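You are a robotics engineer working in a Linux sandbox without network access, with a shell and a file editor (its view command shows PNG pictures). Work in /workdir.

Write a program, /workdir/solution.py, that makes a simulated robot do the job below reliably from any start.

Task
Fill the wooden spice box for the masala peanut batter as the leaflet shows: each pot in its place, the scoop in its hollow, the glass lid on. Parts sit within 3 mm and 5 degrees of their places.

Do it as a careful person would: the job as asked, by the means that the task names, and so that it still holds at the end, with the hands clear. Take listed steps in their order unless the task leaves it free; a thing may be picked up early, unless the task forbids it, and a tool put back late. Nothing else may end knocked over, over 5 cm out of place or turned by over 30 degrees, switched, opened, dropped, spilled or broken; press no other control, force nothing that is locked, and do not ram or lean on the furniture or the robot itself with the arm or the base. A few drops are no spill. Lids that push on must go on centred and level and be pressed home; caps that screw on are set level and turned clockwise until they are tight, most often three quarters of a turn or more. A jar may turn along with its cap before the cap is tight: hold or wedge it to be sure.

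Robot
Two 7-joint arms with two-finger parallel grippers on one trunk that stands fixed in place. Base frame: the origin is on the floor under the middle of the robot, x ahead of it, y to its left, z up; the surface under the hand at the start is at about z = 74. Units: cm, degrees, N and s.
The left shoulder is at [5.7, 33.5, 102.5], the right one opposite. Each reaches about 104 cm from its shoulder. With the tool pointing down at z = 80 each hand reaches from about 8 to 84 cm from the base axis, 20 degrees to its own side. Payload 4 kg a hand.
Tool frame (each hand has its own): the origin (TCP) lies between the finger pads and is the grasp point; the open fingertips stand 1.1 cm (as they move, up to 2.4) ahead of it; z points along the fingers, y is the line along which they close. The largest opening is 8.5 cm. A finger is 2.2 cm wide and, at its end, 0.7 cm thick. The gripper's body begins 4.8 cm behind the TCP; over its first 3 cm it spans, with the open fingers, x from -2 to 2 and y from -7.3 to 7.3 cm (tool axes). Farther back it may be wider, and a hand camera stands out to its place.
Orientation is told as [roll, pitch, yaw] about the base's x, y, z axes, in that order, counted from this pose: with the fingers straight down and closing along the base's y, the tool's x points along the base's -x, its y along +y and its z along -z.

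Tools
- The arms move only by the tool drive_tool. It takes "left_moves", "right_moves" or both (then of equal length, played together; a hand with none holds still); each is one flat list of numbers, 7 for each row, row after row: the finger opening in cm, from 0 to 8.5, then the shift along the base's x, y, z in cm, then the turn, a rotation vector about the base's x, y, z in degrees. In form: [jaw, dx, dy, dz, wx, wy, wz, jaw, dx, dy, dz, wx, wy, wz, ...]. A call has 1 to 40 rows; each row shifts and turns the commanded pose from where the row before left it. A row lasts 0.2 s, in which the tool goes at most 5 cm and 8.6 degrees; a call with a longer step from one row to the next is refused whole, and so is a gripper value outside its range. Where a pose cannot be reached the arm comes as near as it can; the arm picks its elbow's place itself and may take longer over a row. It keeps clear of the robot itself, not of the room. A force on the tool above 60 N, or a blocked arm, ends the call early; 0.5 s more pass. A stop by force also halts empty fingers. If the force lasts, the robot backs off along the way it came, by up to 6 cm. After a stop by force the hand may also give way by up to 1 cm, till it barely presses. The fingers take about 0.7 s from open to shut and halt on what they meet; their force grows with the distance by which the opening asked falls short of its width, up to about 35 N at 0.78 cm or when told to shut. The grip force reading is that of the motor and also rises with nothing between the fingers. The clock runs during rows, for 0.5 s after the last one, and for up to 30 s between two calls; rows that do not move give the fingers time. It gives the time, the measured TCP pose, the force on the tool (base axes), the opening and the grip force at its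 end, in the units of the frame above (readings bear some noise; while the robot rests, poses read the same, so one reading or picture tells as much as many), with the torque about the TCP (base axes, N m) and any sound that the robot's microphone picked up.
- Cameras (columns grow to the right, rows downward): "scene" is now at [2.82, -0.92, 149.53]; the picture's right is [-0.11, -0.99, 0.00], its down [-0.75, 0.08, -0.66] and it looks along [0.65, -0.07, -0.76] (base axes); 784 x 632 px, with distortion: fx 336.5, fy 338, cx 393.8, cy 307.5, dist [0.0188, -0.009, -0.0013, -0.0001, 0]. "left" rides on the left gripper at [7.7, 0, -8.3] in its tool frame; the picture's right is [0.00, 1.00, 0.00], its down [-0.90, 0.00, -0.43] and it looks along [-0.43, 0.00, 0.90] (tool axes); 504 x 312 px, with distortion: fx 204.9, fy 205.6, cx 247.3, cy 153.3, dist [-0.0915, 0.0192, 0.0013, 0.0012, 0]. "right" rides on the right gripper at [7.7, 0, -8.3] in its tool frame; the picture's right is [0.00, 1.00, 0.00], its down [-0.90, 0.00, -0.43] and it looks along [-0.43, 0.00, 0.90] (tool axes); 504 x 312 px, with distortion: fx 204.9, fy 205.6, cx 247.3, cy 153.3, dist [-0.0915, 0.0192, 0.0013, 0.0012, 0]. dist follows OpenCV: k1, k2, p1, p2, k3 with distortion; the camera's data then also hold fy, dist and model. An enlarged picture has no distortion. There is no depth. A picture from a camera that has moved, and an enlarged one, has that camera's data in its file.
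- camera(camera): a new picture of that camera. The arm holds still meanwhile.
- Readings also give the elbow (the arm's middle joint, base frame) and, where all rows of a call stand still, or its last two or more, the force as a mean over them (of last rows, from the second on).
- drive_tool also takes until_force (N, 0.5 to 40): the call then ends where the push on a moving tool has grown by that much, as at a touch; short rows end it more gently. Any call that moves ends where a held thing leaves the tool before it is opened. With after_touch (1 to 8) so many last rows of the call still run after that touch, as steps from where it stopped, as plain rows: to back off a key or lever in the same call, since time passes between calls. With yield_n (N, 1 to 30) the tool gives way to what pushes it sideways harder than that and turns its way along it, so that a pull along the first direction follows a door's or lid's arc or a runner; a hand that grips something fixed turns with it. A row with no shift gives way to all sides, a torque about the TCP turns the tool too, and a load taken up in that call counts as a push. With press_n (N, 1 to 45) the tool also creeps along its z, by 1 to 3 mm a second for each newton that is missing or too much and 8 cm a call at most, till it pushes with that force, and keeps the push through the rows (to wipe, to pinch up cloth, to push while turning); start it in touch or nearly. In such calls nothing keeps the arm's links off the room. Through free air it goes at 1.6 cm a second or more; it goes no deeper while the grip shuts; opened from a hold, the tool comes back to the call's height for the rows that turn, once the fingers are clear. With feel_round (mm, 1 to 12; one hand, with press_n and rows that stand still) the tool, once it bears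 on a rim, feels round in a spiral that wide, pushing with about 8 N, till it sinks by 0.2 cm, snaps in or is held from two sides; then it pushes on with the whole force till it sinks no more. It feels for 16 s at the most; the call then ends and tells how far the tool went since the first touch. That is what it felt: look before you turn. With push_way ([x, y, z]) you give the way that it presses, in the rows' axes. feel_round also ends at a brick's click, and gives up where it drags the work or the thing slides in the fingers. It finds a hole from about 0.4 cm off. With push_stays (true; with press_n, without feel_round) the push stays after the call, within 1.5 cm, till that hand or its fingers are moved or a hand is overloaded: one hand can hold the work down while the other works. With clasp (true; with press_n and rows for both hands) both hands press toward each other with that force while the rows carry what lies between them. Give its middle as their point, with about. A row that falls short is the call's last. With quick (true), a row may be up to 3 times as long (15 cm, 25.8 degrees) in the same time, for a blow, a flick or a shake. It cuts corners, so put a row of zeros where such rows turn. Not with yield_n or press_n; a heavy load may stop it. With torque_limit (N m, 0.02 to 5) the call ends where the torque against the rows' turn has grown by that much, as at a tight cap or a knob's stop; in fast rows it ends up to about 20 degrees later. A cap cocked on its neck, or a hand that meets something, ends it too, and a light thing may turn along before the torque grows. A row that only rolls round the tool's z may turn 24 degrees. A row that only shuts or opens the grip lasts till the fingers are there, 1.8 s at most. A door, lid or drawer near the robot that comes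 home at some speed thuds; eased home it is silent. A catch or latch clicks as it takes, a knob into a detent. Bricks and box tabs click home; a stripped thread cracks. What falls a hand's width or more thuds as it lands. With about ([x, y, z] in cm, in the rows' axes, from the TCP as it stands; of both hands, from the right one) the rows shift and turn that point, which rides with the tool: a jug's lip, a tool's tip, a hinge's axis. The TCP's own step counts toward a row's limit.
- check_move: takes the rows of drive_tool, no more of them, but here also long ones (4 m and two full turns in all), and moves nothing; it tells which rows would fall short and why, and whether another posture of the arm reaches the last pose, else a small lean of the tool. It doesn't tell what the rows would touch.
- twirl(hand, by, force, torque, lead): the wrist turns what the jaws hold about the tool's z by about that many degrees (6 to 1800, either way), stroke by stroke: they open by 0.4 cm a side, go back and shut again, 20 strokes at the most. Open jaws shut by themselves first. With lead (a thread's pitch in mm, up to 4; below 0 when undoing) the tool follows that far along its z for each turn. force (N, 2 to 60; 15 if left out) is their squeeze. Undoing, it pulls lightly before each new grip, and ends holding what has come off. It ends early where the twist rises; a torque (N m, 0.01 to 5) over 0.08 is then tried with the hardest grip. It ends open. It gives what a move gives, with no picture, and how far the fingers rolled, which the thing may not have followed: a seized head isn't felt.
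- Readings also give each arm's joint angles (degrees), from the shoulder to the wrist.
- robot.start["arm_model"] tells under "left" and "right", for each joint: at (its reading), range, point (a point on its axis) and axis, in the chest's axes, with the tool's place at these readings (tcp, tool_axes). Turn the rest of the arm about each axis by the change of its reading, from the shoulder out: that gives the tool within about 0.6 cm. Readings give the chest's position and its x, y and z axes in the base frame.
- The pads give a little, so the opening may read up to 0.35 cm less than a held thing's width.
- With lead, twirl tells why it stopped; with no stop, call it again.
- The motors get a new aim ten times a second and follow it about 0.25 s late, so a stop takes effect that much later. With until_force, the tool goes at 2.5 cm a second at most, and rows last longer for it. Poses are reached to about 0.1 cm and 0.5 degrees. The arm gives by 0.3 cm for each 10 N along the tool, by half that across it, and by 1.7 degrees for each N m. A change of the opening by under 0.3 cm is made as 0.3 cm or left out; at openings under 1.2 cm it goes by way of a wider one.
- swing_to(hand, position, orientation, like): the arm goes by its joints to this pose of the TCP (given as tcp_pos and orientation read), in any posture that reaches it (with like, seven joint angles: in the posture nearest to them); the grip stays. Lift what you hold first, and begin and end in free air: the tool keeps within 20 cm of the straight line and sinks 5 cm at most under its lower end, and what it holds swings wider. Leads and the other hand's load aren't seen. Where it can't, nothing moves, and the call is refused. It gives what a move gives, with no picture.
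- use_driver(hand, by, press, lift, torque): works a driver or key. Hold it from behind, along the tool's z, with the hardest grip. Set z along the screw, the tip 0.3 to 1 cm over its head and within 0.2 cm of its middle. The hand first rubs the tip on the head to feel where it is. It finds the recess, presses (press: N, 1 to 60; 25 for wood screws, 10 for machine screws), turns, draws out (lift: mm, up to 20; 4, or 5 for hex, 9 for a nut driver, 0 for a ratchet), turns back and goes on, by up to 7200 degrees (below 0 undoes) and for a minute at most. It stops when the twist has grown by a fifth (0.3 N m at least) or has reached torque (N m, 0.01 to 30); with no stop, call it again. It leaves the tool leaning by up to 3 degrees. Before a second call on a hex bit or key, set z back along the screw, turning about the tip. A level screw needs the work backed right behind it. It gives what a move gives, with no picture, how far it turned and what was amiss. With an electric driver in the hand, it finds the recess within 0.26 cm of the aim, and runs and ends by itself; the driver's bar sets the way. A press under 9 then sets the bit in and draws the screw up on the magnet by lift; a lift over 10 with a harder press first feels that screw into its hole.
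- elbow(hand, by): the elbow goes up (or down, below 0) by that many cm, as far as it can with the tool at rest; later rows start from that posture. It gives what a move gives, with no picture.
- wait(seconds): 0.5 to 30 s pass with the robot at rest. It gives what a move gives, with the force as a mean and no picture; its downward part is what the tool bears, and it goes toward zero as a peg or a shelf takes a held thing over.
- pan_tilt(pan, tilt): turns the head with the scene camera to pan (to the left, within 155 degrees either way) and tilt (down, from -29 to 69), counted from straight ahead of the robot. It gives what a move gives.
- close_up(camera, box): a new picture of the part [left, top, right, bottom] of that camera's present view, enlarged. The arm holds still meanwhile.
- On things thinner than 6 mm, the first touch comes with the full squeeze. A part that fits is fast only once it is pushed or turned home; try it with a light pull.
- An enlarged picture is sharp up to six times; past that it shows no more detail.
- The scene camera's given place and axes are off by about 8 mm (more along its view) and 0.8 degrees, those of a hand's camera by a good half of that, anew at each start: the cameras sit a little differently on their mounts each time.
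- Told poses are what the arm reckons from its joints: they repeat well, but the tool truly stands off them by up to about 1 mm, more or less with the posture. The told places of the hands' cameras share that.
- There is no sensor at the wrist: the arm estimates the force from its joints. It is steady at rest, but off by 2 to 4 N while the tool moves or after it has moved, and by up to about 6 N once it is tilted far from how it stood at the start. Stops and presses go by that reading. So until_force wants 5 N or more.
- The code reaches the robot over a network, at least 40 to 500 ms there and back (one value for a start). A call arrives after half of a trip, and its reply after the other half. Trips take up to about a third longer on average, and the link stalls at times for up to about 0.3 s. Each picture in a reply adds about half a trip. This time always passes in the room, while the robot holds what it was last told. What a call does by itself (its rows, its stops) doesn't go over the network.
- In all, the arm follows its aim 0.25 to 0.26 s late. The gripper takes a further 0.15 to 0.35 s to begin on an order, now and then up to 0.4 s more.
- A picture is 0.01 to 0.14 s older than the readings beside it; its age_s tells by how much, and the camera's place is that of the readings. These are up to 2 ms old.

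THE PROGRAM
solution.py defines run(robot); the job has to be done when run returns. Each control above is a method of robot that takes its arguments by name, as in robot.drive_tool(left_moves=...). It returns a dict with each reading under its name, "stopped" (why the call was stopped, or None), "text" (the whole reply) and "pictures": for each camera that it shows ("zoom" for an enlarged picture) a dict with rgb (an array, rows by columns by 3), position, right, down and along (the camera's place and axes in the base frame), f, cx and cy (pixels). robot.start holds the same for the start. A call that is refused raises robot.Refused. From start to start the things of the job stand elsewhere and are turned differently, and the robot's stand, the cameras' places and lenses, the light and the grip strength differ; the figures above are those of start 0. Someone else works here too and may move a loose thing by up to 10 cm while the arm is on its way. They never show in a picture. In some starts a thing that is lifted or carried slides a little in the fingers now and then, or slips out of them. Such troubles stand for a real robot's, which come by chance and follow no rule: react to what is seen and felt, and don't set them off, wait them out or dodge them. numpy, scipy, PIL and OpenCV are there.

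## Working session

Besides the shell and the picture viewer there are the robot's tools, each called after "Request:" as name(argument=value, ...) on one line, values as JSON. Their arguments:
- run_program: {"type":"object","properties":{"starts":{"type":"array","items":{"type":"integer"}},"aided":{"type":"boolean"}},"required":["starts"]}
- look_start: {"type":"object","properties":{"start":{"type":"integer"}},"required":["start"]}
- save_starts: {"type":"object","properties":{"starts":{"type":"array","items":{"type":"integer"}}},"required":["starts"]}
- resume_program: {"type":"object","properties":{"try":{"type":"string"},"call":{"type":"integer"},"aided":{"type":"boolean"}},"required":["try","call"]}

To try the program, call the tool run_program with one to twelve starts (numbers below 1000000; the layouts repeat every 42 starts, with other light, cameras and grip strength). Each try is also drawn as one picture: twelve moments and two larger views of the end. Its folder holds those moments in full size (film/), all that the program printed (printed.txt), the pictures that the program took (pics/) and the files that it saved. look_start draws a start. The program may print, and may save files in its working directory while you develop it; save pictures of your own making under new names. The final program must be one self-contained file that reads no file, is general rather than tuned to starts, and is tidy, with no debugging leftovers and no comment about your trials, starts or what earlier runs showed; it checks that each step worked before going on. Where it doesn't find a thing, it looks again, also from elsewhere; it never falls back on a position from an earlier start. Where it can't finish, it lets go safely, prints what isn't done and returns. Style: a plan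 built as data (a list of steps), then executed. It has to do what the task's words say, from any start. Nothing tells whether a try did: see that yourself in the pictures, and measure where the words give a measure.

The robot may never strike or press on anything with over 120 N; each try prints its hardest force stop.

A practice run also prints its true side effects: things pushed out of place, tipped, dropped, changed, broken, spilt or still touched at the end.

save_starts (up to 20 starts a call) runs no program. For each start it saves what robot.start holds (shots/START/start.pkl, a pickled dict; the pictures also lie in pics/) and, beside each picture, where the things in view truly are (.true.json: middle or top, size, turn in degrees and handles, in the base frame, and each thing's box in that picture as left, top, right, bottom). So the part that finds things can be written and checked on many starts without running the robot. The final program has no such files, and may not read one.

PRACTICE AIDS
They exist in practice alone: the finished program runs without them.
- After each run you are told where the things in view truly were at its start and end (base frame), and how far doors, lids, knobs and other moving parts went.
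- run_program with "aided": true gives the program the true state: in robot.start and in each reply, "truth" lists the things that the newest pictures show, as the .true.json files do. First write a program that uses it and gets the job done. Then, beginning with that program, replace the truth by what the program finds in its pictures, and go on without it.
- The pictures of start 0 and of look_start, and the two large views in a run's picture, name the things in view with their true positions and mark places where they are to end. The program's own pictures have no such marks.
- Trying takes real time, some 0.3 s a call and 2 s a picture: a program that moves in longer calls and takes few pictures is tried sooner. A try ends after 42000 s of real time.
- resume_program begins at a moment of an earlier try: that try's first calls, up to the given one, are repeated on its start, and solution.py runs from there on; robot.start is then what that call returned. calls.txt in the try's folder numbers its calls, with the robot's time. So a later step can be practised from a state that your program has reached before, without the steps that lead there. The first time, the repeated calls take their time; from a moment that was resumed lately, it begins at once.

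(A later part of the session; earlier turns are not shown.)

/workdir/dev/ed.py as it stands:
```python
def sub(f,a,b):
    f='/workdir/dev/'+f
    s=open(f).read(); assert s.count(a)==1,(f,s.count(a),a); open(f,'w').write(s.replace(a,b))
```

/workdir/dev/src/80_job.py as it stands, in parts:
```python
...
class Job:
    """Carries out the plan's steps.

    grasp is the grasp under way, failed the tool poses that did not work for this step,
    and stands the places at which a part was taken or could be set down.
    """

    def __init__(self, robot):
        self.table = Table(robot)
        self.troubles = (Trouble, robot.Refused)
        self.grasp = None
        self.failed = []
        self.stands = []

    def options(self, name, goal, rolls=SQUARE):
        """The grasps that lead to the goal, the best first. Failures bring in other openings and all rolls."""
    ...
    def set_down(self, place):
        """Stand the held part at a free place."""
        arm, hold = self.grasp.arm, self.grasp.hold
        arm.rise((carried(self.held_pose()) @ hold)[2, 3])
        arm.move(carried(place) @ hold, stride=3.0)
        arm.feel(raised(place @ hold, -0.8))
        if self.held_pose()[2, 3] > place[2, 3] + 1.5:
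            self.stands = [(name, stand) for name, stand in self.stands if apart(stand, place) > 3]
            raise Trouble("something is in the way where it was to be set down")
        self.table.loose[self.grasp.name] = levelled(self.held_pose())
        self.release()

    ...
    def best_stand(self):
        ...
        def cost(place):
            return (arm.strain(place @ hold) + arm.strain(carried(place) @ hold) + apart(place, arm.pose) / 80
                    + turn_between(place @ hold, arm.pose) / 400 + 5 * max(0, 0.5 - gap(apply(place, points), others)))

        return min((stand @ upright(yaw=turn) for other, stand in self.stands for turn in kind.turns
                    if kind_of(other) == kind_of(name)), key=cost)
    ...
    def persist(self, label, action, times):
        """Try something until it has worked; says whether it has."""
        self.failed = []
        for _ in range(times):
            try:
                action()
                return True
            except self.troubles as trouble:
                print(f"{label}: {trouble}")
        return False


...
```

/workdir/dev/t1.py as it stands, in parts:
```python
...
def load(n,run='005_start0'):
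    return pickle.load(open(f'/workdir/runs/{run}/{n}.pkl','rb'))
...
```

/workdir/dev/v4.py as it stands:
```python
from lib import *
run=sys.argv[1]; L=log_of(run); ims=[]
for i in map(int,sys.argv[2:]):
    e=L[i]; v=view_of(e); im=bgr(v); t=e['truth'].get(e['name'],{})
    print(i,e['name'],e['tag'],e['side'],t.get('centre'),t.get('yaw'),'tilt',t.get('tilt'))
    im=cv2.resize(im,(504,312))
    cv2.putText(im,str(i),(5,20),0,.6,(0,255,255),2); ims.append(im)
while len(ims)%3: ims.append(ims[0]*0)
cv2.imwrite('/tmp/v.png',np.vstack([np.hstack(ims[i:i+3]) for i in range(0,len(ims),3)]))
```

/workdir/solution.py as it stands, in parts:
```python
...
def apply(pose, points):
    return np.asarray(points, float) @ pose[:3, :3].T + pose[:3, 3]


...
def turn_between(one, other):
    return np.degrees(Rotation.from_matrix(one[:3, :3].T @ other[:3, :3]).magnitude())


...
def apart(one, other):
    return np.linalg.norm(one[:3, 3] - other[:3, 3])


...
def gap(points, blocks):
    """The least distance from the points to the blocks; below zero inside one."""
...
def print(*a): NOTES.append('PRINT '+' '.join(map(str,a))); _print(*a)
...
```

```bash
cd /workdir/runs && awk '$1>=55 && $1<=100 || /PRINT/' 022_start56/notes.txt | grep -v "merit" | head -64 | cut -c1-210; cd ../dev; python v4.py 022_start56 20 21 31 36 37 38
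```

```text
PRINT red: CHAOS row 9
55 drive r 5 move<examine<_ex 124.0 [76.96, -12.51, 89.64] [-0.1, 15.2, -163.8] E [-26.4, 125.59] w 8.51 0.2 F [0.2, 1.2, 1.8]  
56 PIC 27 zoom red examine<_ex
57 drive r 6 move<examine<_ex 126.0 [71.32, -3.46, 89.27] [0.1, 25.1, -155.3] E [-24.51, 131.0] w 8.51 0.1 F [0.2, 0.6, 0.1]  
58 PIC 28 zoom red examine<_ex
59 drive r 7 move<examine<_ex 128.1 [67.37, -15.35, 89.27] [0.0, 24.9, -163.7] E [-29.82, 135.71] w 8.51 0.2 F [0.5, 1.9, 1.1]  
60 PIC 29 zoom red examine<_ex
61 drive r 7 move<examine<_ex 130.2 [77.04, -23.08, 89.16] [0.0, 24.9, -171.7] E [-32.41, 131.0] w 8.51 0.3 F [-0.3, 0.7, 0.9]  
62 PIC 30 zoom red examine<_ex
63 drive r 7 go_to_rest<clear_for<overview 137.6 [59.11, -25.65, 97.04] [0.0, 10.3, -171.9] E [-34.0, 139.7] w 8.51 0.0 F [1.6, 0.7, 1.4]  
64 swing r 0 go_to_rest<clear_for<overview 139.8 [41.92, -54.05, 103.98] [0.2, 5.0, 154.8] E [-37.98, 143.59] w 8.51 0.0 F [1.6, 1.2, 1.2]  
65 PIC 31 zoom red sweep<overview<free_places
66 PIC 32 zoom red sweep<overview<free_places
67 PIC 33 zoom red sweep<overview<free_places
68 PIC 34 zoom red sweep<overview<free_places
69 PIC 35 zoom red sweep<overview<free_places
71 drive r 22 move<reach_for<relay 154.0 [80.6, -17.55, 84.57] [11.5, 66.5, -89.6] E [-50.39, 103.6] w 7.23 0.1 F [-1.1, 0.0, -0.7]  
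72 PIC 36 right red reach_for<relay
74 drive r 2 move<reach_for<relay 155.8 [80.61, -17.54, 84.6] [11.6, 66.4, -89.6] E [-50.4, 103.69] w 7.23 0.0 F [-0.6, -0.6, -0.8]  
75 drive r 16 feel<descend<take 159.8 [81.93, -12.55, 79.84] [11.5, 66.5, -90.2] E [-46.21, 100.21] w 7.19 0.1 F [0.3, -0.1, 0.3]  
76 PIC 37 right red take<relay
77 drive r 3 set_jaw<take<relay 161.8 [81.86, -12.67, 79.93] [11.3, 66.5, -90.0] E [-46.1, 100.19] w 5.08 41.2 F [-1.4, -1.1, 0.7]  
78 drive r 6 move<take<relay 163.5 [81.92, -12.63, 85.61] [12.5, 66.2, -88.8] E [-46.9, 104.19] w 4.92 38.5 F [0.8, -0.2, -6.0]  
79 drive r 10 move<set_down<relay 166.1 [66.53, 1.13, 87.72] [0.3, 19.9, -90.2] E [-27.92, 123.9] w 4.85 36.5 F [2.0, 0.4, -0.9]  
80 drive r 19 feel<set_down<relay 170.2 [66.52, 1.2, 80.66] [0.3, 19.9, -90.3] E [-27.89, 120.89] w 4.85 35.7 F [0.6, 0.4, 2.7] stopped in row 18 (right hand): the force on the tool changed by as mu 
81 drive r 3 set_jaw<release<set_down 171.6 [66.51, 1.2, 80.65] [0.2, 19.9, -89.8] E [-27.89, 120.81] w 5.51 0.0 F [0.5, 0.1, 1.7]  
82 drive r 7 rise<release<set_down 173.6 [66.46, 1.18, 87.68] [0.3, 19.9, -89.8] E [-27.9, 123.82] w 5.51 0.1 F [1.4, 0.9, -0.1]  
84 drive r 16 move<reach_for 177.5 [65.91, 1.54, 87.71] [-0.1, 25.2, 179.6] E [-12.28, 131.01] w 7.19 0.2 F [0.0, 1.2, 1.4]  
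85 PIC 38 right red reach_for
87 drive r 2 move<reach_for 179.5 [65.91, 2.18, 87.18] [-0.2, 24.7, -179.4] E [-12.11, 130.6] w 7.19 0.0 F [0.7, -1.0, 1.9]  
88 drive r 16 feel<descend<take 183.3 [65.89, 2.14, 80.1] [-0.1, 25.2, -179.4] E [-9.99, 127.39] w 7.19 0.1 F [-0.2, 1.4, 2.8]  
89 PIC 39 right red take
90 drive r 3 set_jaw<take 185.2 [65.89, 2.13, 80.1] [-0.1, 25.2, -179.4] E [-9.99, 127.39] w 4.79 36.5 F [0.1, 0.9, 2.7]  
91 drive r 7 move<take 187.2 [65.96, 2.23, 87.68] [-0.1, 25.2, -179.4] E [-12.11, 130.81] w 4.79 36.1 F [0.9, 1.2, -1.0]  
92 drive r 10 move<insert<_chaos_insert 189.8 [81.53, -10.39, 87.62] [-0.1, 25.2, -179.4] E [-20.22, 124.19] w 4.79 36.4 F [-1.5, 0.6, 1.1]  
93 PIC 40 right red align<insert<_chaos_insert
94 PIC 41 zoom red measure_hold<align<insert
PRINT red: the box is not where it was
95 drive r 10 move<set_down<let_go 193.2 [65.94, 1.55, 87.64] [0.1, 24.8, -179.8] E [-12.3, 130.89] w 4.79 36.1 F [0.4, -0.5, 1.3]  
96 drive r 19 feel<set_down<let_go 197.7 [65.92, 1.49, 80.11] [0.0, 24.8, -179.8] E [-10.3, 127.49] w 4.79 36.3 F [0.6, 2.2, 2.4] stopped in row 19 (right hand): the force on the tool changed by as mu 
97 drive r 3 set_jaw<release<set_down 199.3 [65.92, 1.49, 80.11] [0.1, 24.8, -179.8] E [-10.21, 127.5] w 5.48 0.0 F [0.6, 1.9, 2.4]  
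98 drive r 7 rise<release<set_down 201.3 [65.9, 1.52, 87.1] [0.1, 24.8, -179.8] E [-12.2, 130.7] w 5.48 0.0 F [0.3, 1.3, 0.4]  
99 drive r 7 go_to_rest<clear_for<examine 203.3 [52.28, -6.37, 96.99] [-0.2, 10.3, -150.3] E [-25.09, 139.91] w 5.48 0.0 F [1.3, 0.9, 1.5]  
100 swing r 0 go_to_rest<clear_for<examine 206.6 [41.95, -54.08, 104.06] [0.0, 4.9, 155.0] E [-38.0, 143.6] w 5.48 0.2 F [0.9, 1.6, 2.3]  
PRINT red: something is in the way over its place
PRINT red: it does not go home
PRINT red: something is in the way over its place
PRINT white: CHAOS row 5
PRINT    hand over True
PRINT white: it is not between the fingers
PRINT white: it does not go home
PRINT green: CHAOS row 11
PRINT    hand over True
PRINT blue: CHAOS row 8
PRINT yellow: CHAOS row 10
PRINT    hand over False
PRINT yellow: it is not upright yet
PRINT    hand over True
PRINT black: CHAOS row 9
PRINT black: the black is not where it seemed to be
PRINT black: the black is not where it seemed to be
PRINT black: the black is not where it seemed to be
PRINT black: the black is not where it seemed to be
PRINT pink: CHAOS row 1
20 red take left [78.9, 19.3, 77.3] 10.0 tilt 0
21 red examine<_ex right [82.1, -10.5, 78.1] 0.0 tilt 47
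31 red sweep<overview<free_places None [82.1, -10.5, 78.1] 0.0 tilt 47
36 red reach_for<relay right [82.1, -10.5, 78.1] 0.0 tilt 47
37 red take<relay right [82.1, -10.5, 78.1] 0.0 tilt 47
38 red reach_for right [66.5, 2.1, 77.3] 1.0 tilt 0
```

View /tmp/v.png

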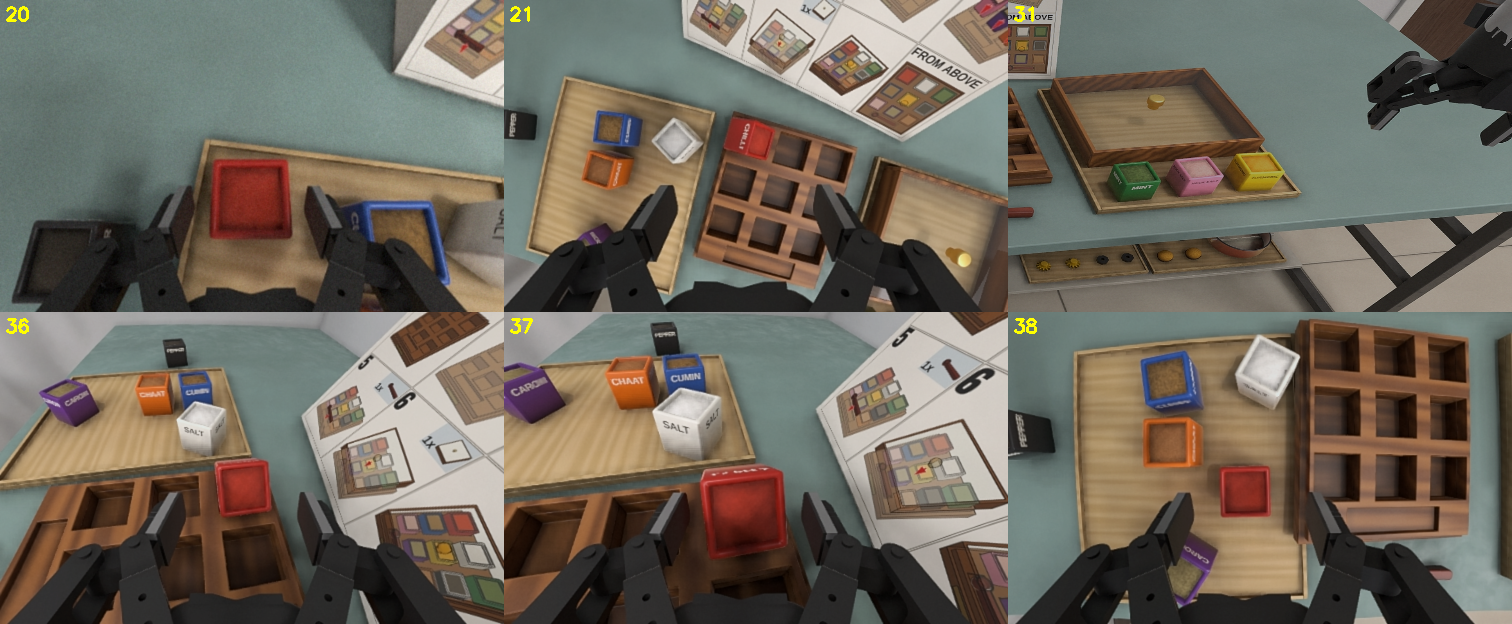

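```bash
cd /workdir/dev && cat > e5.py <<'EOF'
from ed import sub
sub('src/80_job.py','''    grasp is the grasp under way, failed the tool poses that did not work for this step,
    and stands the places at which a part was taken or could be set down.
''','''    grasp is the grasp under way and failed the tool poses that did not work for this step.
    stands are places at which a part was taken or could be set down, blocked those where that failed.
''')
sub('src/80_job.py','''        self.troubles = (Trouble, robot.Refused)
''','')
sub('src/80_job.py','''        self.stands = []
''','''        self.stands = []
        self.blocked = []
''')
sub('src/80_job.py','''            self.stands = [(name, stand) for name, stand in self.stands if apart(stand, place) > 3]
''','''            self.blocked.append(place)
''')
sub('src/80_job.py','''                    + turn_between(place @ hold, arm.pose) / 400 + 5 * max(0, 0.5 - gap(apply(place, points), others)))
''','''                    + turn_between(place @ hold, arm.pose) / 400 + 5 * max(0, 0.5 - gap(apply(place, points), others))
                    + 20 * sum(apart(place, other) < 3 for other in self.blocked))
''')
sub('src/80_job.py','''            except self.troubles as trouble:''','''            except Exception as trouble:''')
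EOF
python e5.py; ./build.sh final; cd ..; awk 'length>120{print FILENAME": "FNR": "length}' solution.py; python -m pyflakes solution.py 2>&1 | head; python - <<'EOF'
import ast,re,collections
src=open('/workdir/solution.py').read(); t=ast.parse(src)
names=[n.name for n in ast.walk(t) if isinstance(n,(ast.FunctionDef,ast.ClassDef))]
for n in t.body:
    if isinstance(n,ast.Assign):
        names+=[x.id for tg in n.targets for x in ast.walk(tg) if isinstance(x,ast.Name)]
    if isinstance(n,(ast.Import,ast.ImportFrom)): names+=[a.asname or a.name for a in n.names]
print([n for n in names if len(re.findall(r'\b'+n+r'\b',src))<2])
print([n for n,c in collections.Counter(names).items() if c>1])
EOF
grep -n "#" solution.py | cut -c1-150
```

```text
1666 ../solution.py
python3.13: No module named pyflakes
['run']
['__init__', 'outline', 'cost']
18:# ---------------------------------------------------------------- the plan
20:# stage is the leaflet's step; a cell is (row, column) with 1 = far or left, -1 = near or right.
36:# ---------------------------------------------------------------- the parts' sizes
38:# Every part's frame has its origin in the middle of its underside, with z up.
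41:# Box: x points from the scoop's hollow to the far row.
48:# Scoop: x points from the bowl to the handle's end.
50:# Lid: x runs along its long side, as on the box.
53:# ---------------------------------------------------------------- geometry
221:# ---------------------------------------------------------------- colours
223:# Pictures are balanced so that the table has this colour.
225:# Hue, saturation, their spreads on the colour disc, then brightness and its spread as a log.
276:# ---------------------------------------------------------------- pictures
344:# ---------------------------------------------------------------- the parts' outlines
346:# An outline is a function of the eye's place that gives short straight pieces, all in the part's
347:# frame: their ends, the way out of the surface they bound, and that surface's tone or sort.
349:# A convex body: the hull of the points, rounded off by the radius.
492:# ---------------------------------------------------------------- fitting an outline to edges
496:# How far a part's three shifts and three turns may be off.
606:# ---------------------------------------------------------------- finding a part
608:# The patch of colour that gives a part away: its tone, its height over the part's foot and its width.
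609:# Then how far the part's middle may lie from that patch, groups of turns to try, and the merit that proves it.
619:# merit adds up how well the colours and how well the edges agree, each from 0 to 1.
653:        # The leaflet is white too, but it is wide.
735:# ---------------------------------------------------------------- measuring a part that has fallen
743:# The ways in which a part can rest, as its pose in the frame that it would have if it stood upright there.
749:# The ways in which it may lean on other things.
825:    # Resting flat is likelier than leaning a little.
829:# ---------------------------------------------------------------- the arms and the head
977:            # Small leftovers are mostly the joints' play, which differs from move to move.
1043:# ---------------------------------------------------------------- choosing a grasp
1045:# width: what the fingers close on; jaws: openings to come in with, the best first;
1046:# turns: the turns about z that leave the part as it was; hover: how far over its grasp the hand looks;
1047:# room: the least that the fingers need beside them; depth: how deep it goes into its place;
1048:# slides: the ways it may have slid in the fingers, in the tool frame; play: how far it may be off those.
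1060:# Where the hands meet to pass on a part, from how far the second one comes in, and where it grips the scoop.
1062:# How far the fingers may be rolled against the part's sides; askew, they turn it square as they close.
1064:# part is the part's pose once gripped, hold the tool's pose in that frame, turn the part's turn in its place.
1159:# ---------------------------------------------------------------- knowing where things are
1348:# ---------------------------------------------------------------- moving the parts
```

Request:
run_program(starts=[30,31,32,33,34,35])

```text
start 30: the program ran to its end; ended at 583 s after 288 calls; force stops 0; side effects: none; picture: runs/023_start30/film.png
truly, at the start (base frame, cm): wooden spice box middle [71.7, -7.5, 75.6], turned -90.0 degrees; red chilli pot middle [77.1, 9.3, 77.3], turned -159.0 degrees; white salt pot middle [69.8, 10.6, 77.3], turned -88.0 degrees; green mint pot middle [58.5, -26.9, 77.3], turned -8.0 degrees; blue cumin pot middle [73.5, 26.0, 77.3], turned -123.0 degrees; yellow turmeric pot middle [57.2, -42.7, 77.3], turned -96.0 degrees; black pepper pot middle [84.0, 40.2, 76.5], turned -4.0 degrees; pink rock salt pot middle [57.7, -34.3, 77.3], turned -91.0 degrees; purple carom pot middle [58.2, 22.9, 77.3], turned 30.0 degrees; orange chaat pot middle [69.9, 19.0, 77.3], turned -93.0 degrees; wooden scoop middle [54.4, -5.3, 74.8], turned -119.0 degrees; glass lid middle [74.0, -35.2, 78.0], turned -3.0 degrees; spice tray middle [66.9, 19.1, 74.7], turned -91.0 degrees
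truly, at the end (base frame, cm): wooden spice box middle [71.7, -7.5, 75.6], turned -90.0 degrees; red chilli pot middle [80.3, -0.7, 77.1], turned -180.0 degrees; white salt pot middle [80.4, -7.5, 77.1], turned -90.0 degrees; green mint pot middle [80.4, -14.3, 77.1], turned -90.0 degrees; blue cumin pot middle [73.5, -0.7, 77.1], turned 180.0 degrees; yellow turmeric pot middle [73.6, -7.5, 77.1], turned 0.0 degrees; black pepper pot middle [73.6, -14.3, 77.1], turned 0.0 degrees; pink rock salt pot middle [66.8, -0.6, 77.1], turned -90.0 degrees; purple carom pot middle [66.7, -7.5, 77.1], turned 89.0 degrees; orange chaat pot middle [66.7, -14.3, 77.1], turned 0.0 degrees; wooden scoop middle [62.2, -7.5, 77.4], turned -90.0 degrees; glass lid middle [71.7, -7.4, 79.2], turned -90.0 degrees; lid tray middle [69.6, -34.9, 74.7], turned -93.0 degrees
The spice box is filled and shut.

start 31: the program ran to its end; ended at 588 s after 340 calls; force stops 0; side effects: none; picture: runs/023_start31/film.png
truly, at the start (base frame, cm): wooden spice box middle [72.5, -11.6, 75.6], turned -86.0 degrees; red chilli pot middle [64.2, 16.0, 77.3], turned -94.0 degrees; white salt pot middle [64.7, 7.4, 77.3], turned 126.0 degrees; green mint pot middle [57.7, -32.6, 77.3], turned -89.0 degrees; blue cumin pot middle [64.0, 25.2, 77.3], turned 1.0 degrees; yellow turmeric pot middle [57.7, -49.4, 77.3], turned -93.0 degrees; black pepper pot middle [80.2, 6.0, 77.3], turned 55.0 degrees; pink rock salt pot middle [53.1, -21.1, 76.5], turned -36.0 degrees; purple carom pot middle [54.4, -3.3, 76.5], turned -47.0 degrees; orange chaat pot middle [72.7, 16.0, 77.3], turned -92.0 degrees; wooden scoop middle [51.1, 12.3, 74.8], turned 69.0 degrees; glass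 lid middle [74.1, -41.0, 78.0], turned 0.0 degrees; spice tray middle [69.7, 16.0, 74.7], turned -90.0 degrees; lid tray middle [69.7, -41.0, 74.7], turned -90.0 degrees
truly, at the end (base frame, cm): wooden spice box middle [72.5, -11.6, 75.6], turned -86.0 degrees; red chilli pot middle [80.7, -4.3, 77.1], turned -86.0 degrees; white salt pot middle [81.2, -10.9, 77.1], turned 4.0 degrees; green mint pot middle [81.7, -17.7, 77.1], turned -176.0 degrees; blue cumin pot middle [73.9, -4.8, 77.1], turned 94.0 degrees; yellow turmeric pot middle [74.3, -11.5, 77.1], turned 4.0 degrees; black pepper pot middle [74.9, -18.2, 77.1], turned 94.0 degrees; pink rock salt pot middle [67.1, -5.2, 77.1], turned 4.0 degrees; purple carom pot middle [67.6, -11.9, 77.1], turned 4.0 degrees; orange chaat pot middle [68.1, -18.7, 77.1], turned -85.0 degrees; wooden scoop middle [63.0, -12.4, 77.4], turned -86.0 degrees; glass lid middle [72.5, -11.6, 79.2], turned -86.0 degrees; lid tray middle [69.7, -41.0, 74.7], turned -90.0 degrees
white: the right arm did not get where it was sent (stopped in row 8 (right hand): the held thing left the tool; the commanded pose is now the measured one)
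The spice box is filled and shut.

start 32: the program ran to its end; ended at 482 s after 287 calls; force stops 0; side effects: none; picture: runs/023_start32/film.png
truly, at the start (base frame, cm): wooden spice box middle [72.9, -5.8, 75.6], turned -90.0 degrees; red chilli pot middle [71.7, 29.9, 77.3], turned -107.0 degrees; white salt pot middle [70.1, 44.8, 76.5], turned 64.0 degrees; green mint pot middle [58.8, -37.1, 77.3], turned 135.0 degrees; blue cumin pot middle [81.4, 23.0, 77.3], turned -30.0 degrees; yellow turmeric pot middle [60.5, -56.0, 76.5], turned 165.0 degrees; black pepper pot middle [63.5, 30.9, 77.3], turned 8.0 degrees; pink rock salt pot middle [52.4, -14.6, 76.5], turned -178.0 degrees; purple carom pot middle [64.0, 12.2, 77.3], turned -89.0 degrees; orange chaat pot middle [72.4, 20.8, 77.3], turned -91.0 degrees; wooden scoop middle [59.3, 19.3, 75.6], turned -165.0 degrees; glass lid middle [74.1, -36.0, 78.0], turned 0.0 degrees; spice tray middle [69.4, 20.7, 74.7], turned -89.0 degrees
truly, at the end (base frame, cm): wooden spice box middle [72.9, -5.8, 75.6], turned -90.0 degrees; red chilli pot middle [81.5, 1.0, 77.1], turned 180.0 degrees; white salt pot middle [81.4, -5.9, 77.1], turned 0.0 degrees; green mint pot middle [81.5, -12.6, 77.1], turned 89.0 degrees; blue cumin pot middle [74.8, 0.9, 77.1], turned 0.0 degrees; yellow turmeric pot middle [74.7, -5.8, 77.1], turned -90.0 degrees; black pepper pot middle [74.7, -12.6, 77.1], turned -90.0 degrees; pink rock salt pot middle [68.0, 1.0, 77.1], turned 180.0 degrees; purple carom pot middle [67.8, -5.8, 77.1], turned -90.0 degrees; orange chaat pot middle [67.9, -12.6, 77.1], turned 0.0 degrees; wooden scoop middle [63.4, -5.7, 77.4], turned -90.0 degrees; glass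 lid middle [72.9, -5.8, 79.2], turned 90.0 degrees; lid tray middle [69.7, -36.0, 74.7], turned -90.0 degrees
The spice box is filled and shut.

start 33: the program ran to its end; ended at 498 s after 271 calls; force stops 0; side effects: none; picture: runs/023_start33/film.png
truly, at the start (base frame, cm): wooden spice box middle [73.1, -17.4, 75.6], turned -88.0 degrees; red chilli pot middle [57.3, 20.1, 77.3], turned 174.0 degrees; white salt pot middle [64.5, 11.7, 77.3], turned 167.0 degrees; green mint pot middle [57.7, -37.6, 77.3], turned -89.0 degrees; blue cumin pot middle [74.2, 1.6, 77.3], turned -57.0 degrees; yellow turmeric pot middle [57.7, -54.4, 77.3], turned -93.0 degrees; black pepper pot middle [65.0, 28.5, 76.5], turned 167.0 degrees; pink rock salt pot middle [53.0, -27.8, 76.5], turned 96.0 degrees; purple carom pot middle [52.9, -15.2, 76.5], turned -161.0 degrees; orange chaat pot middle [72.7, 9.8, 77.3], turned -94.0 degrees; wooden scoop middle [75.7, 18.6, 75.6], turned -170.0 degrees; glass lid middle [74.1, -46.0, 78.0], turned 0.0 degrees; spice tray middle [69.7, 9.9, 74.7], turned -92.0 degrees
truly, at the end (base frame, cm): wooden spice box middle [73.1, -17.4, 75.6], turned -88.0 degrees; red chilli pot middle [81.4, -10.3, 77.1], turned -178.0 degrees; white salt pot middle [81.7, -17.2, 77.1], turned -178.0 degrees; green mint pot middle [82.0, -23.9, 77.1], turned 2.0 degrees; blue cumin pot middle [74.8, -10.5, 77.1], turned -88.0 degrees; yellow turmeric pot middle [74.9, -17.3, 77.1], turned -88.0 degrees; black pepper pot middle [75.1, -24.2, 77.1], turned -178.0 degrees; pink rock salt pot middle [67.9, -10.8, 77.1], turned 92.0 degrees; purple carom pot middle [68.2, -17.5, 77.1], turned -178.0 degrees; orange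 chaat pot middle [68.4, -24.3, 77.1], turned 2.0 degrees; wooden scoop middle [63.6, -17.6, 77.4], turned -89.0 degrees; glass lid middle [73.1, -17.4, 79.2], turned -88.0 degrees; lid tray middle [69.7, -46.0, 74.7], turned -90.0 degrees
The spice box is filled and shut.

start 34: the program ran to its end; ended at 657 s after 383 calls; force stops 0; side effects: none; picture: runs/023_start34/film.png
truly, at the start (base frame, cm): wooden spice box middle [71.1, 2.6, 75.6], turned -93.0 degrees; red chilli pot middle [85.9, 61.6, 76.5], turned 38.0 degrees; white salt pot middle [57.8, 22.9, 77.3], turned -123.0 degrees; green mint pot middle [65.8, -48.0, 76.5], turned -1.0 degrees; blue cumin pot middle [67.6, 48.0, 76.5], turned -12.0 degrees; yellow turmeric pot middle [59.4, -34.8, 77.3], turned 131.0 degrees; black pepper pot middle [57.5, 37.2, 77.3], turned -119.0 degrees; pink rock salt pot middle [57.8, -25.2, 77.3], turned -86.0 degrees; purple carom pot middle [60.7, 30.0, 77.3], turned 94.0 degrees; orange chaat pot middle [72.7, 31.0, 77.3], turned -92.0 degrees; wooden scoop middle [51.9, 18.1, 74.8], turned 92.0 degrees; glass lid middle [74.2, -24.6, 78.0], turned 2.0 degrees; lid tray middle [69.8, -24.7, 74.7], turned -88.0 degrees; spice tray middle [69.7, 31.0, 74.7], turned -90.0 degrees
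truly, at the end (base frame, cm): wooden spice box middle [71.1, 2.6, 75.6], turned -93.0 degrees; red chilli pot middle [80.1, 8.9, 77.1], turned -3.0 degrees; white salt pot middle [79.7, 2.1, 77.1], turned 177.0 degrees; green mint pot middle [79.4, -4.7, 77.1], turned 87.0 degrees; blue cumin pot middle [73.4, 9.3, 77.1], turned -3.0 degrees; yellow turmeric pot middle [73.0, 2.4, 77.1], turned 177.0 degrees; black pepper pot middle [72.6, -4.3, 77.1], turned 177.0 degrees; pink rock salt pot middle [66.6, 9.6, 77.1], turned -93.0 degrees; purple carom pot middle [66.2, 2.8, 77.1], turned 87.0 degrees; orange chaat pot middle [65.8, -3.9, 77.1], turned -93.0 degrees; wooden scoop middle [61.5, 3.0, 77.4], turned -93.0 degrees; glass lid middle [71.1, 2.5, 79.2], turned 87.0 degrees
red: the left arm did not get where it was sent (stopped in row 16 (left hand): the held thing left the tool; the commanded pose is now the measured one)
scoop: the fingers met something on the way down
scoop: the fingers met something on the way down
scoop: the fingers met something on the way down
The spice box is filled and shut.

start 35: the program ran to its end; ended at 473 s after 278 calls; force stops 0; side effects: none; picture: runs/023_start35/film.png
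truly, at the start (base frame, cm): wooden spice box middle [71.7, -17.5, 75.6], turned -90.0 degrees; red chilli pot middle [83.6, 32.6, 76.5], turned 168.0 degrees; white salt pot middle [65.9, 7.0, 77.3], turned -101.0 degrees; green mint pot middle [55.0, -20.3, 76.5], turned 66.0 degrees; blue cumin pot middle [77.5, 19.4, 77.3], turned 178.0 degrees; yellow turmeric pot middle [60.6, -65.6, 76.5], turned 53.0 degrees; black pepper pot middle [58.3, 17.9, 77.3], turned 162.0 degrees; pink rock salt pot middle [57.7, -46.0, 77.3], turned -88.0 degrees; purple carom pot middle [54.8, -10.7, 76.5], turned 75.0 degrees; orange chaat pot middle [72.7, 11.0, 77.3], turned -92.0 degrees; wooden scoop middle [80.9, 1.7, 75.6], turned 45.0 degrees; glass lid middle [74.1, -46.0, 78.0], turned 0.0 degrees; spice tray middle [69.7, 11.0, 74.7], turned -90.0 degrees
truly, at the end (base frame, cm): wooden spice box middle [71.7, -17.5, 75.6], turned -90.0 degrees; red chilli pot middle [80.3, -10.7, 77.1], turned -180.0 degrees; white salt pot middle [80.3, -17.5, 77.1], turned -90.0 degrees; green mint pot middle [80.4, -24.3, 77.1], turned 0.0 degrees; blue cumin pot middle [73.6, -10.7, 77.1], turned 180.0 degrees; yellow turmeric pot middle [73.4, -17.5, 77.1], turned 90.0 degrees; black pepper pot middle [73.6, -24.3, 77.1], turned 90.0 degrees; pink rock salt pot middle [66.7, -10.7, 77.1], turned -91.0 degrees; purple carom pot middle [66.7, -17.4, 77.1], turned 90.0 degrees; orange chaat pot middle [66.7, -24.3, 77.1], turned 0.0 degrees; wooden scoop middle [62.2, -17.4, 77.4], turned -90.0 degrees; glass lid middle [71.8, -17.4, 79.2], turned 90.0 degrees; lid tray middle [69.7, -46.0, 74.7], turned -90.0 degrees
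The spice box is filled and shut.
```

View /workdir/runs/023_start34/film.png

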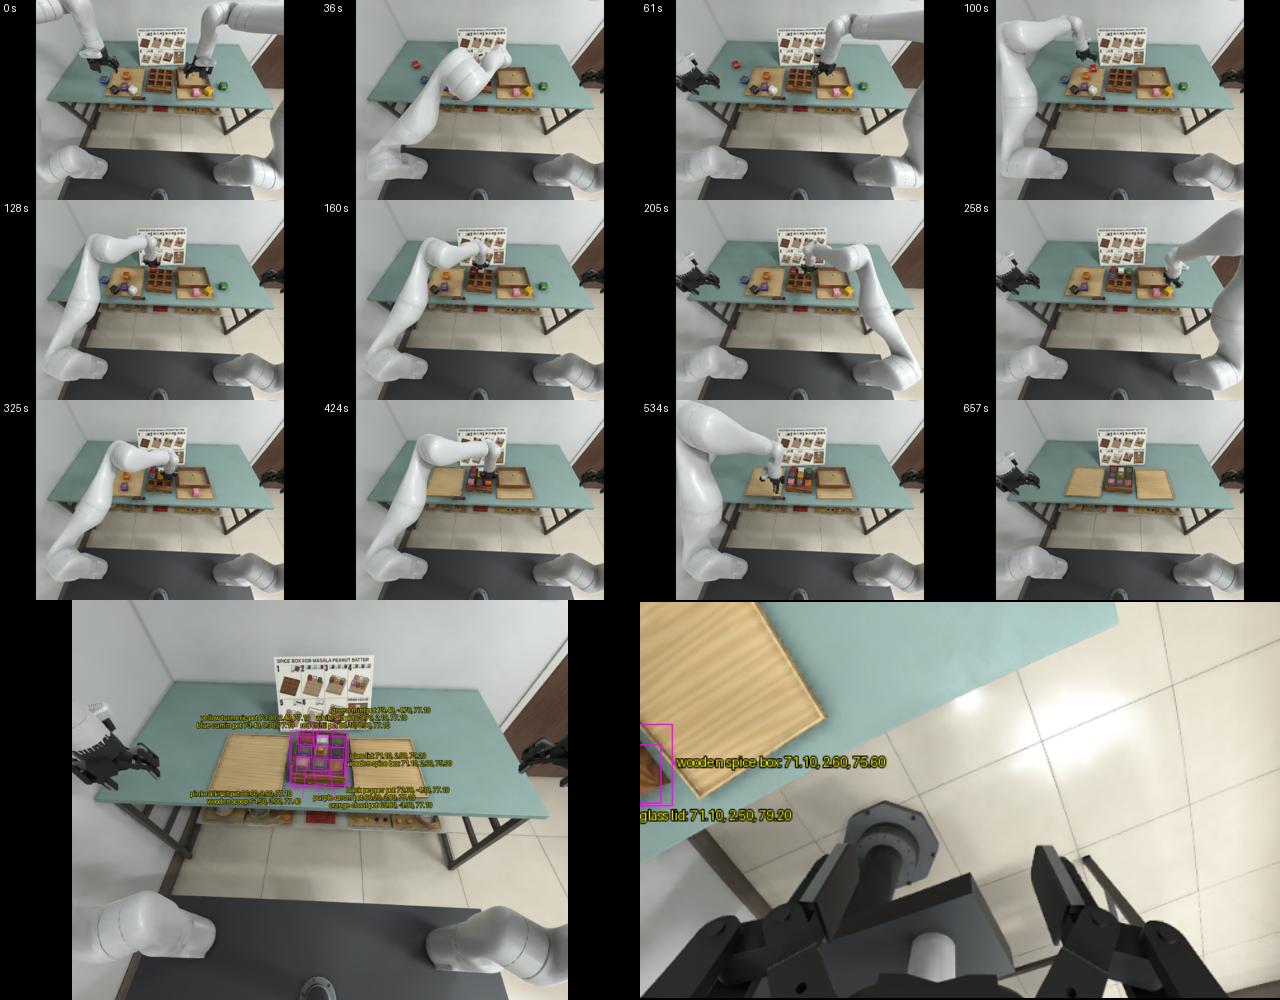

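```bash
cd /workdir/runs/023_start34 && tail -100 calls.txt | cut -c1-170 | head -84; ls pics | tail -70 | grep png | tr '\n' ' '
```

```text
284 465.4 s drive_tool
285 465.5 s close_up
286 467.4 s drive_tool
287 467.4 s close_up
288 469.5 s drive_tool
289 469.6 s close_up
290 471.6 s drive_tool
291 471.7 s close_up
292 477.8 s drive_tool
293 480.9 s swing_to
294 481.0 s check_move
295 485.6 s drive_tool
296 485.6 s camera
297 487.3 s check_move
298 488.2 s drive_tool
299 492.7 s drive_tool
300 493.9 s drive_tool
301 496.1 s drive_tool
302 499.1 s drive_tool
303 501.6 s swing_to
304 506.4 s drive_tool
305 506.5 s camera
306 512.0 s drive_tool
307 512.0 s close_up
308 513.9 s drive_tool
309 514.0 s close_up
310 516.1 s drive_tool
311 516.1 s close_up
312 518.2 s drive_tool
313 518.3 s close_up
314 524.5 s drive_tool
315 527.6 s swing_to
316 527.7 s check_move
317 531.0 s drive_tool
318 531.0 s camera
319 532.8 s check_move
320 533.8 s drive_tool
321 538.4 s drive_tool
322 539.5 s drive_tool
323 541.7 s drive_tool
324 546.0 s drive_tool
325 548.3 s swing_to
326 553.1 s drive_tool
327 553.2 s camera
328 558.7 s drive_tool
329 558.8 s close_up
330 560.6 s drive_tool
331 560.7 s close_up
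332 562.8 s drive_tool
333 562.8 s close_up
334 564.9 s drive_tool
335 565.0 s close_up
336 571.5 s drive_tool
337 574.5 s swing_to
338 574.5 s check_move
339 579.1 s drive_tool
340 579.2 s camera
341 581.1 s check_move
342 582.0 s drive_tool
343 586.4 s drive_tool
344 586.5 s camera
345 588.2 s drive_tool
346 590.4 s drive_tool
347 596.6 s drive_tool
348 596.7 s camera
349 596.8 s close_up
350 598.2 s drive_tool
351 600.7 s drive_tool
352 600.8 s camera
353 600.9 s close_up
354 602.3 s drive_tool
355 604.6 s drive_tool
356 606.2 s drive_tool
357 608.4 s drive_tool
358 610.6 s drive_tool
359 610.7 s camera
360 615.5 s drive_tool
361 619.0 s swing_to
362 619.1 s check_move
363 622.8 s drive_tool
364 622.9 s camera
365 623.5 s check_move
366 624.5 s drive_tool
367 628.3 s drive_tool
294_left.png 295_zoom.png 301_left.png 302_zoom.png 309_left.png 312_left.png 322_right.png 324_zoom.png 326_zoom.png 328_zoom.png 330_zoom.png 336_left.png 346_right.png 348_zoom.png 350_zoom.png 352_zoom.png 354_zoom.png 359_left.png 369_right.png 371_zoom.png 373_zoom.png 376_zoom.png 378_zoom.png 383_left.png 387_left.png 392_left.png 393_zoom.png 396_left.png 397_zoom.png 403_left.png 408_right.png 413_right.png 417_right.png 420_right.png 426_right.png 
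```

```bash
cd /workdir/runs/023_start34/pics && python -c "
import cv2,numpy as np
ims=[cv2.resize(cv2.imread(f),(504,312)) for f in ('312_left.png','324_zoom.png','336_left.png','359_left.png','383_left.png','387_left.png')]
cv2.imwrite('/tmp/v.png',np.vstack([np.hstack(ims[:3]),np.hstack(ims[3:])]))"; cd /workdir/dev; python - <<'EOF'
import json,numpy as np
for s in range(30):
    T={}
    for c in ('scene','left','right'):
        for t in json.load(open(f'/workdir/shots/{s}/pics/000_{c}.true.json'))['things']: T[t['name']]=t
    sc=T.get('wooden scoop')
    if sc and sc['centre'][2]<75.2:
        out=[]
        for n in ('spice tray','lid tray','wooden spice box'):
            if n in T:
                t=T[n]; a=np.radians(t['yaw']); d=np.array(sc['centre'][:2])-t['centre'][:2]; l=np.array([[np.cos(a),np.sin(a)],[-np.sin(a),np.cos(a)]])@d
                out.append((n,t['size'],round(float(np.linalg.norm(np.maximum(np.abs(l)-np.array(t['size'][:2])/2,0))),1)))
        print(s,sc['centre'],sc['yaw'],out)
EOF
```

```text
1 [51.2, 20.5, 74.8] 85.0 [('spice tray', [28.0, 32.0, 1.4], 2.5), ('lid tray', [28.0, 32.0, 1.4], 41.0), ('wooden spice box', [21.0, 24.6, 3.2], 17.9)]
4 [72.3, 39.9, 74.8] 47.0 [('spice tray', [28.0, 32.0, 1.4], 4.9), ('lid tray', [28.0, 32.0, 1.4], 61.9), ('wooden spice box', [21.0, 24.6, 3.2], 35.7)]
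7 [51.3, 13.5, 74.8] -103.0 [('spice tray', [28.0, 32.0, 1.4], 2.8), ('lid tray', [28.0, 32.0, 1.4], 35.6), ('wooden spice box', [21.0, 24.6, 3.2], 14.3)]
8 [53.4, 0.9, 74.8] 100.0 [('spice tray', [28.0, 32.0, 1.4], 6.1), ('lid tray', [28.0, 32.0, 1.4], 22.7), ('wooden spice box', [21.0, 24.6, 3.2], 3.9)]
10 [53.0, 1.5, 74.8] -72.0 [('spice tray', [28.0, 32.0, 1.4], 9.3), ('wooden spice box', [21.0, 24.6, 3.2], 7.7)]
14 [55.2, -18.4, 74.8] -94.0 [('lid tray', [28.0, 32.0, 1.4], 13.6), ('wooden spice box', [21.0, 24.6, 3.2], 6.1)]
17 [53.0, 12.0, 74.8] -123.0 [('spice tray', [28.0, 32.0, 1.4], 6.5), ('lid tray', [28.0, 32.0, 1.4], 24.0), ('wooden spice box', [21.0, 24.6, 3.2], 5.8)]
25 [70.3, 34.4, 74.8] 58.0 [('spice tray', [28.0, 32.0, 1.4], 10.8), ('lid tray', [28.0, 32.0, 1.4], 66.7), ('wooden spice box', [21.0, 24.6, 3.2], 42.2)]
26 [62.8, 58.2, 74.8] 165.0 [('spice tray', [28.0, 32.0, 1.4], 14.1), ('lid tray', [28.0, 32.0, 1.4], 68.6), ('wooden spice box', [21.0, 24.6, 3.2], 45.8)]
```

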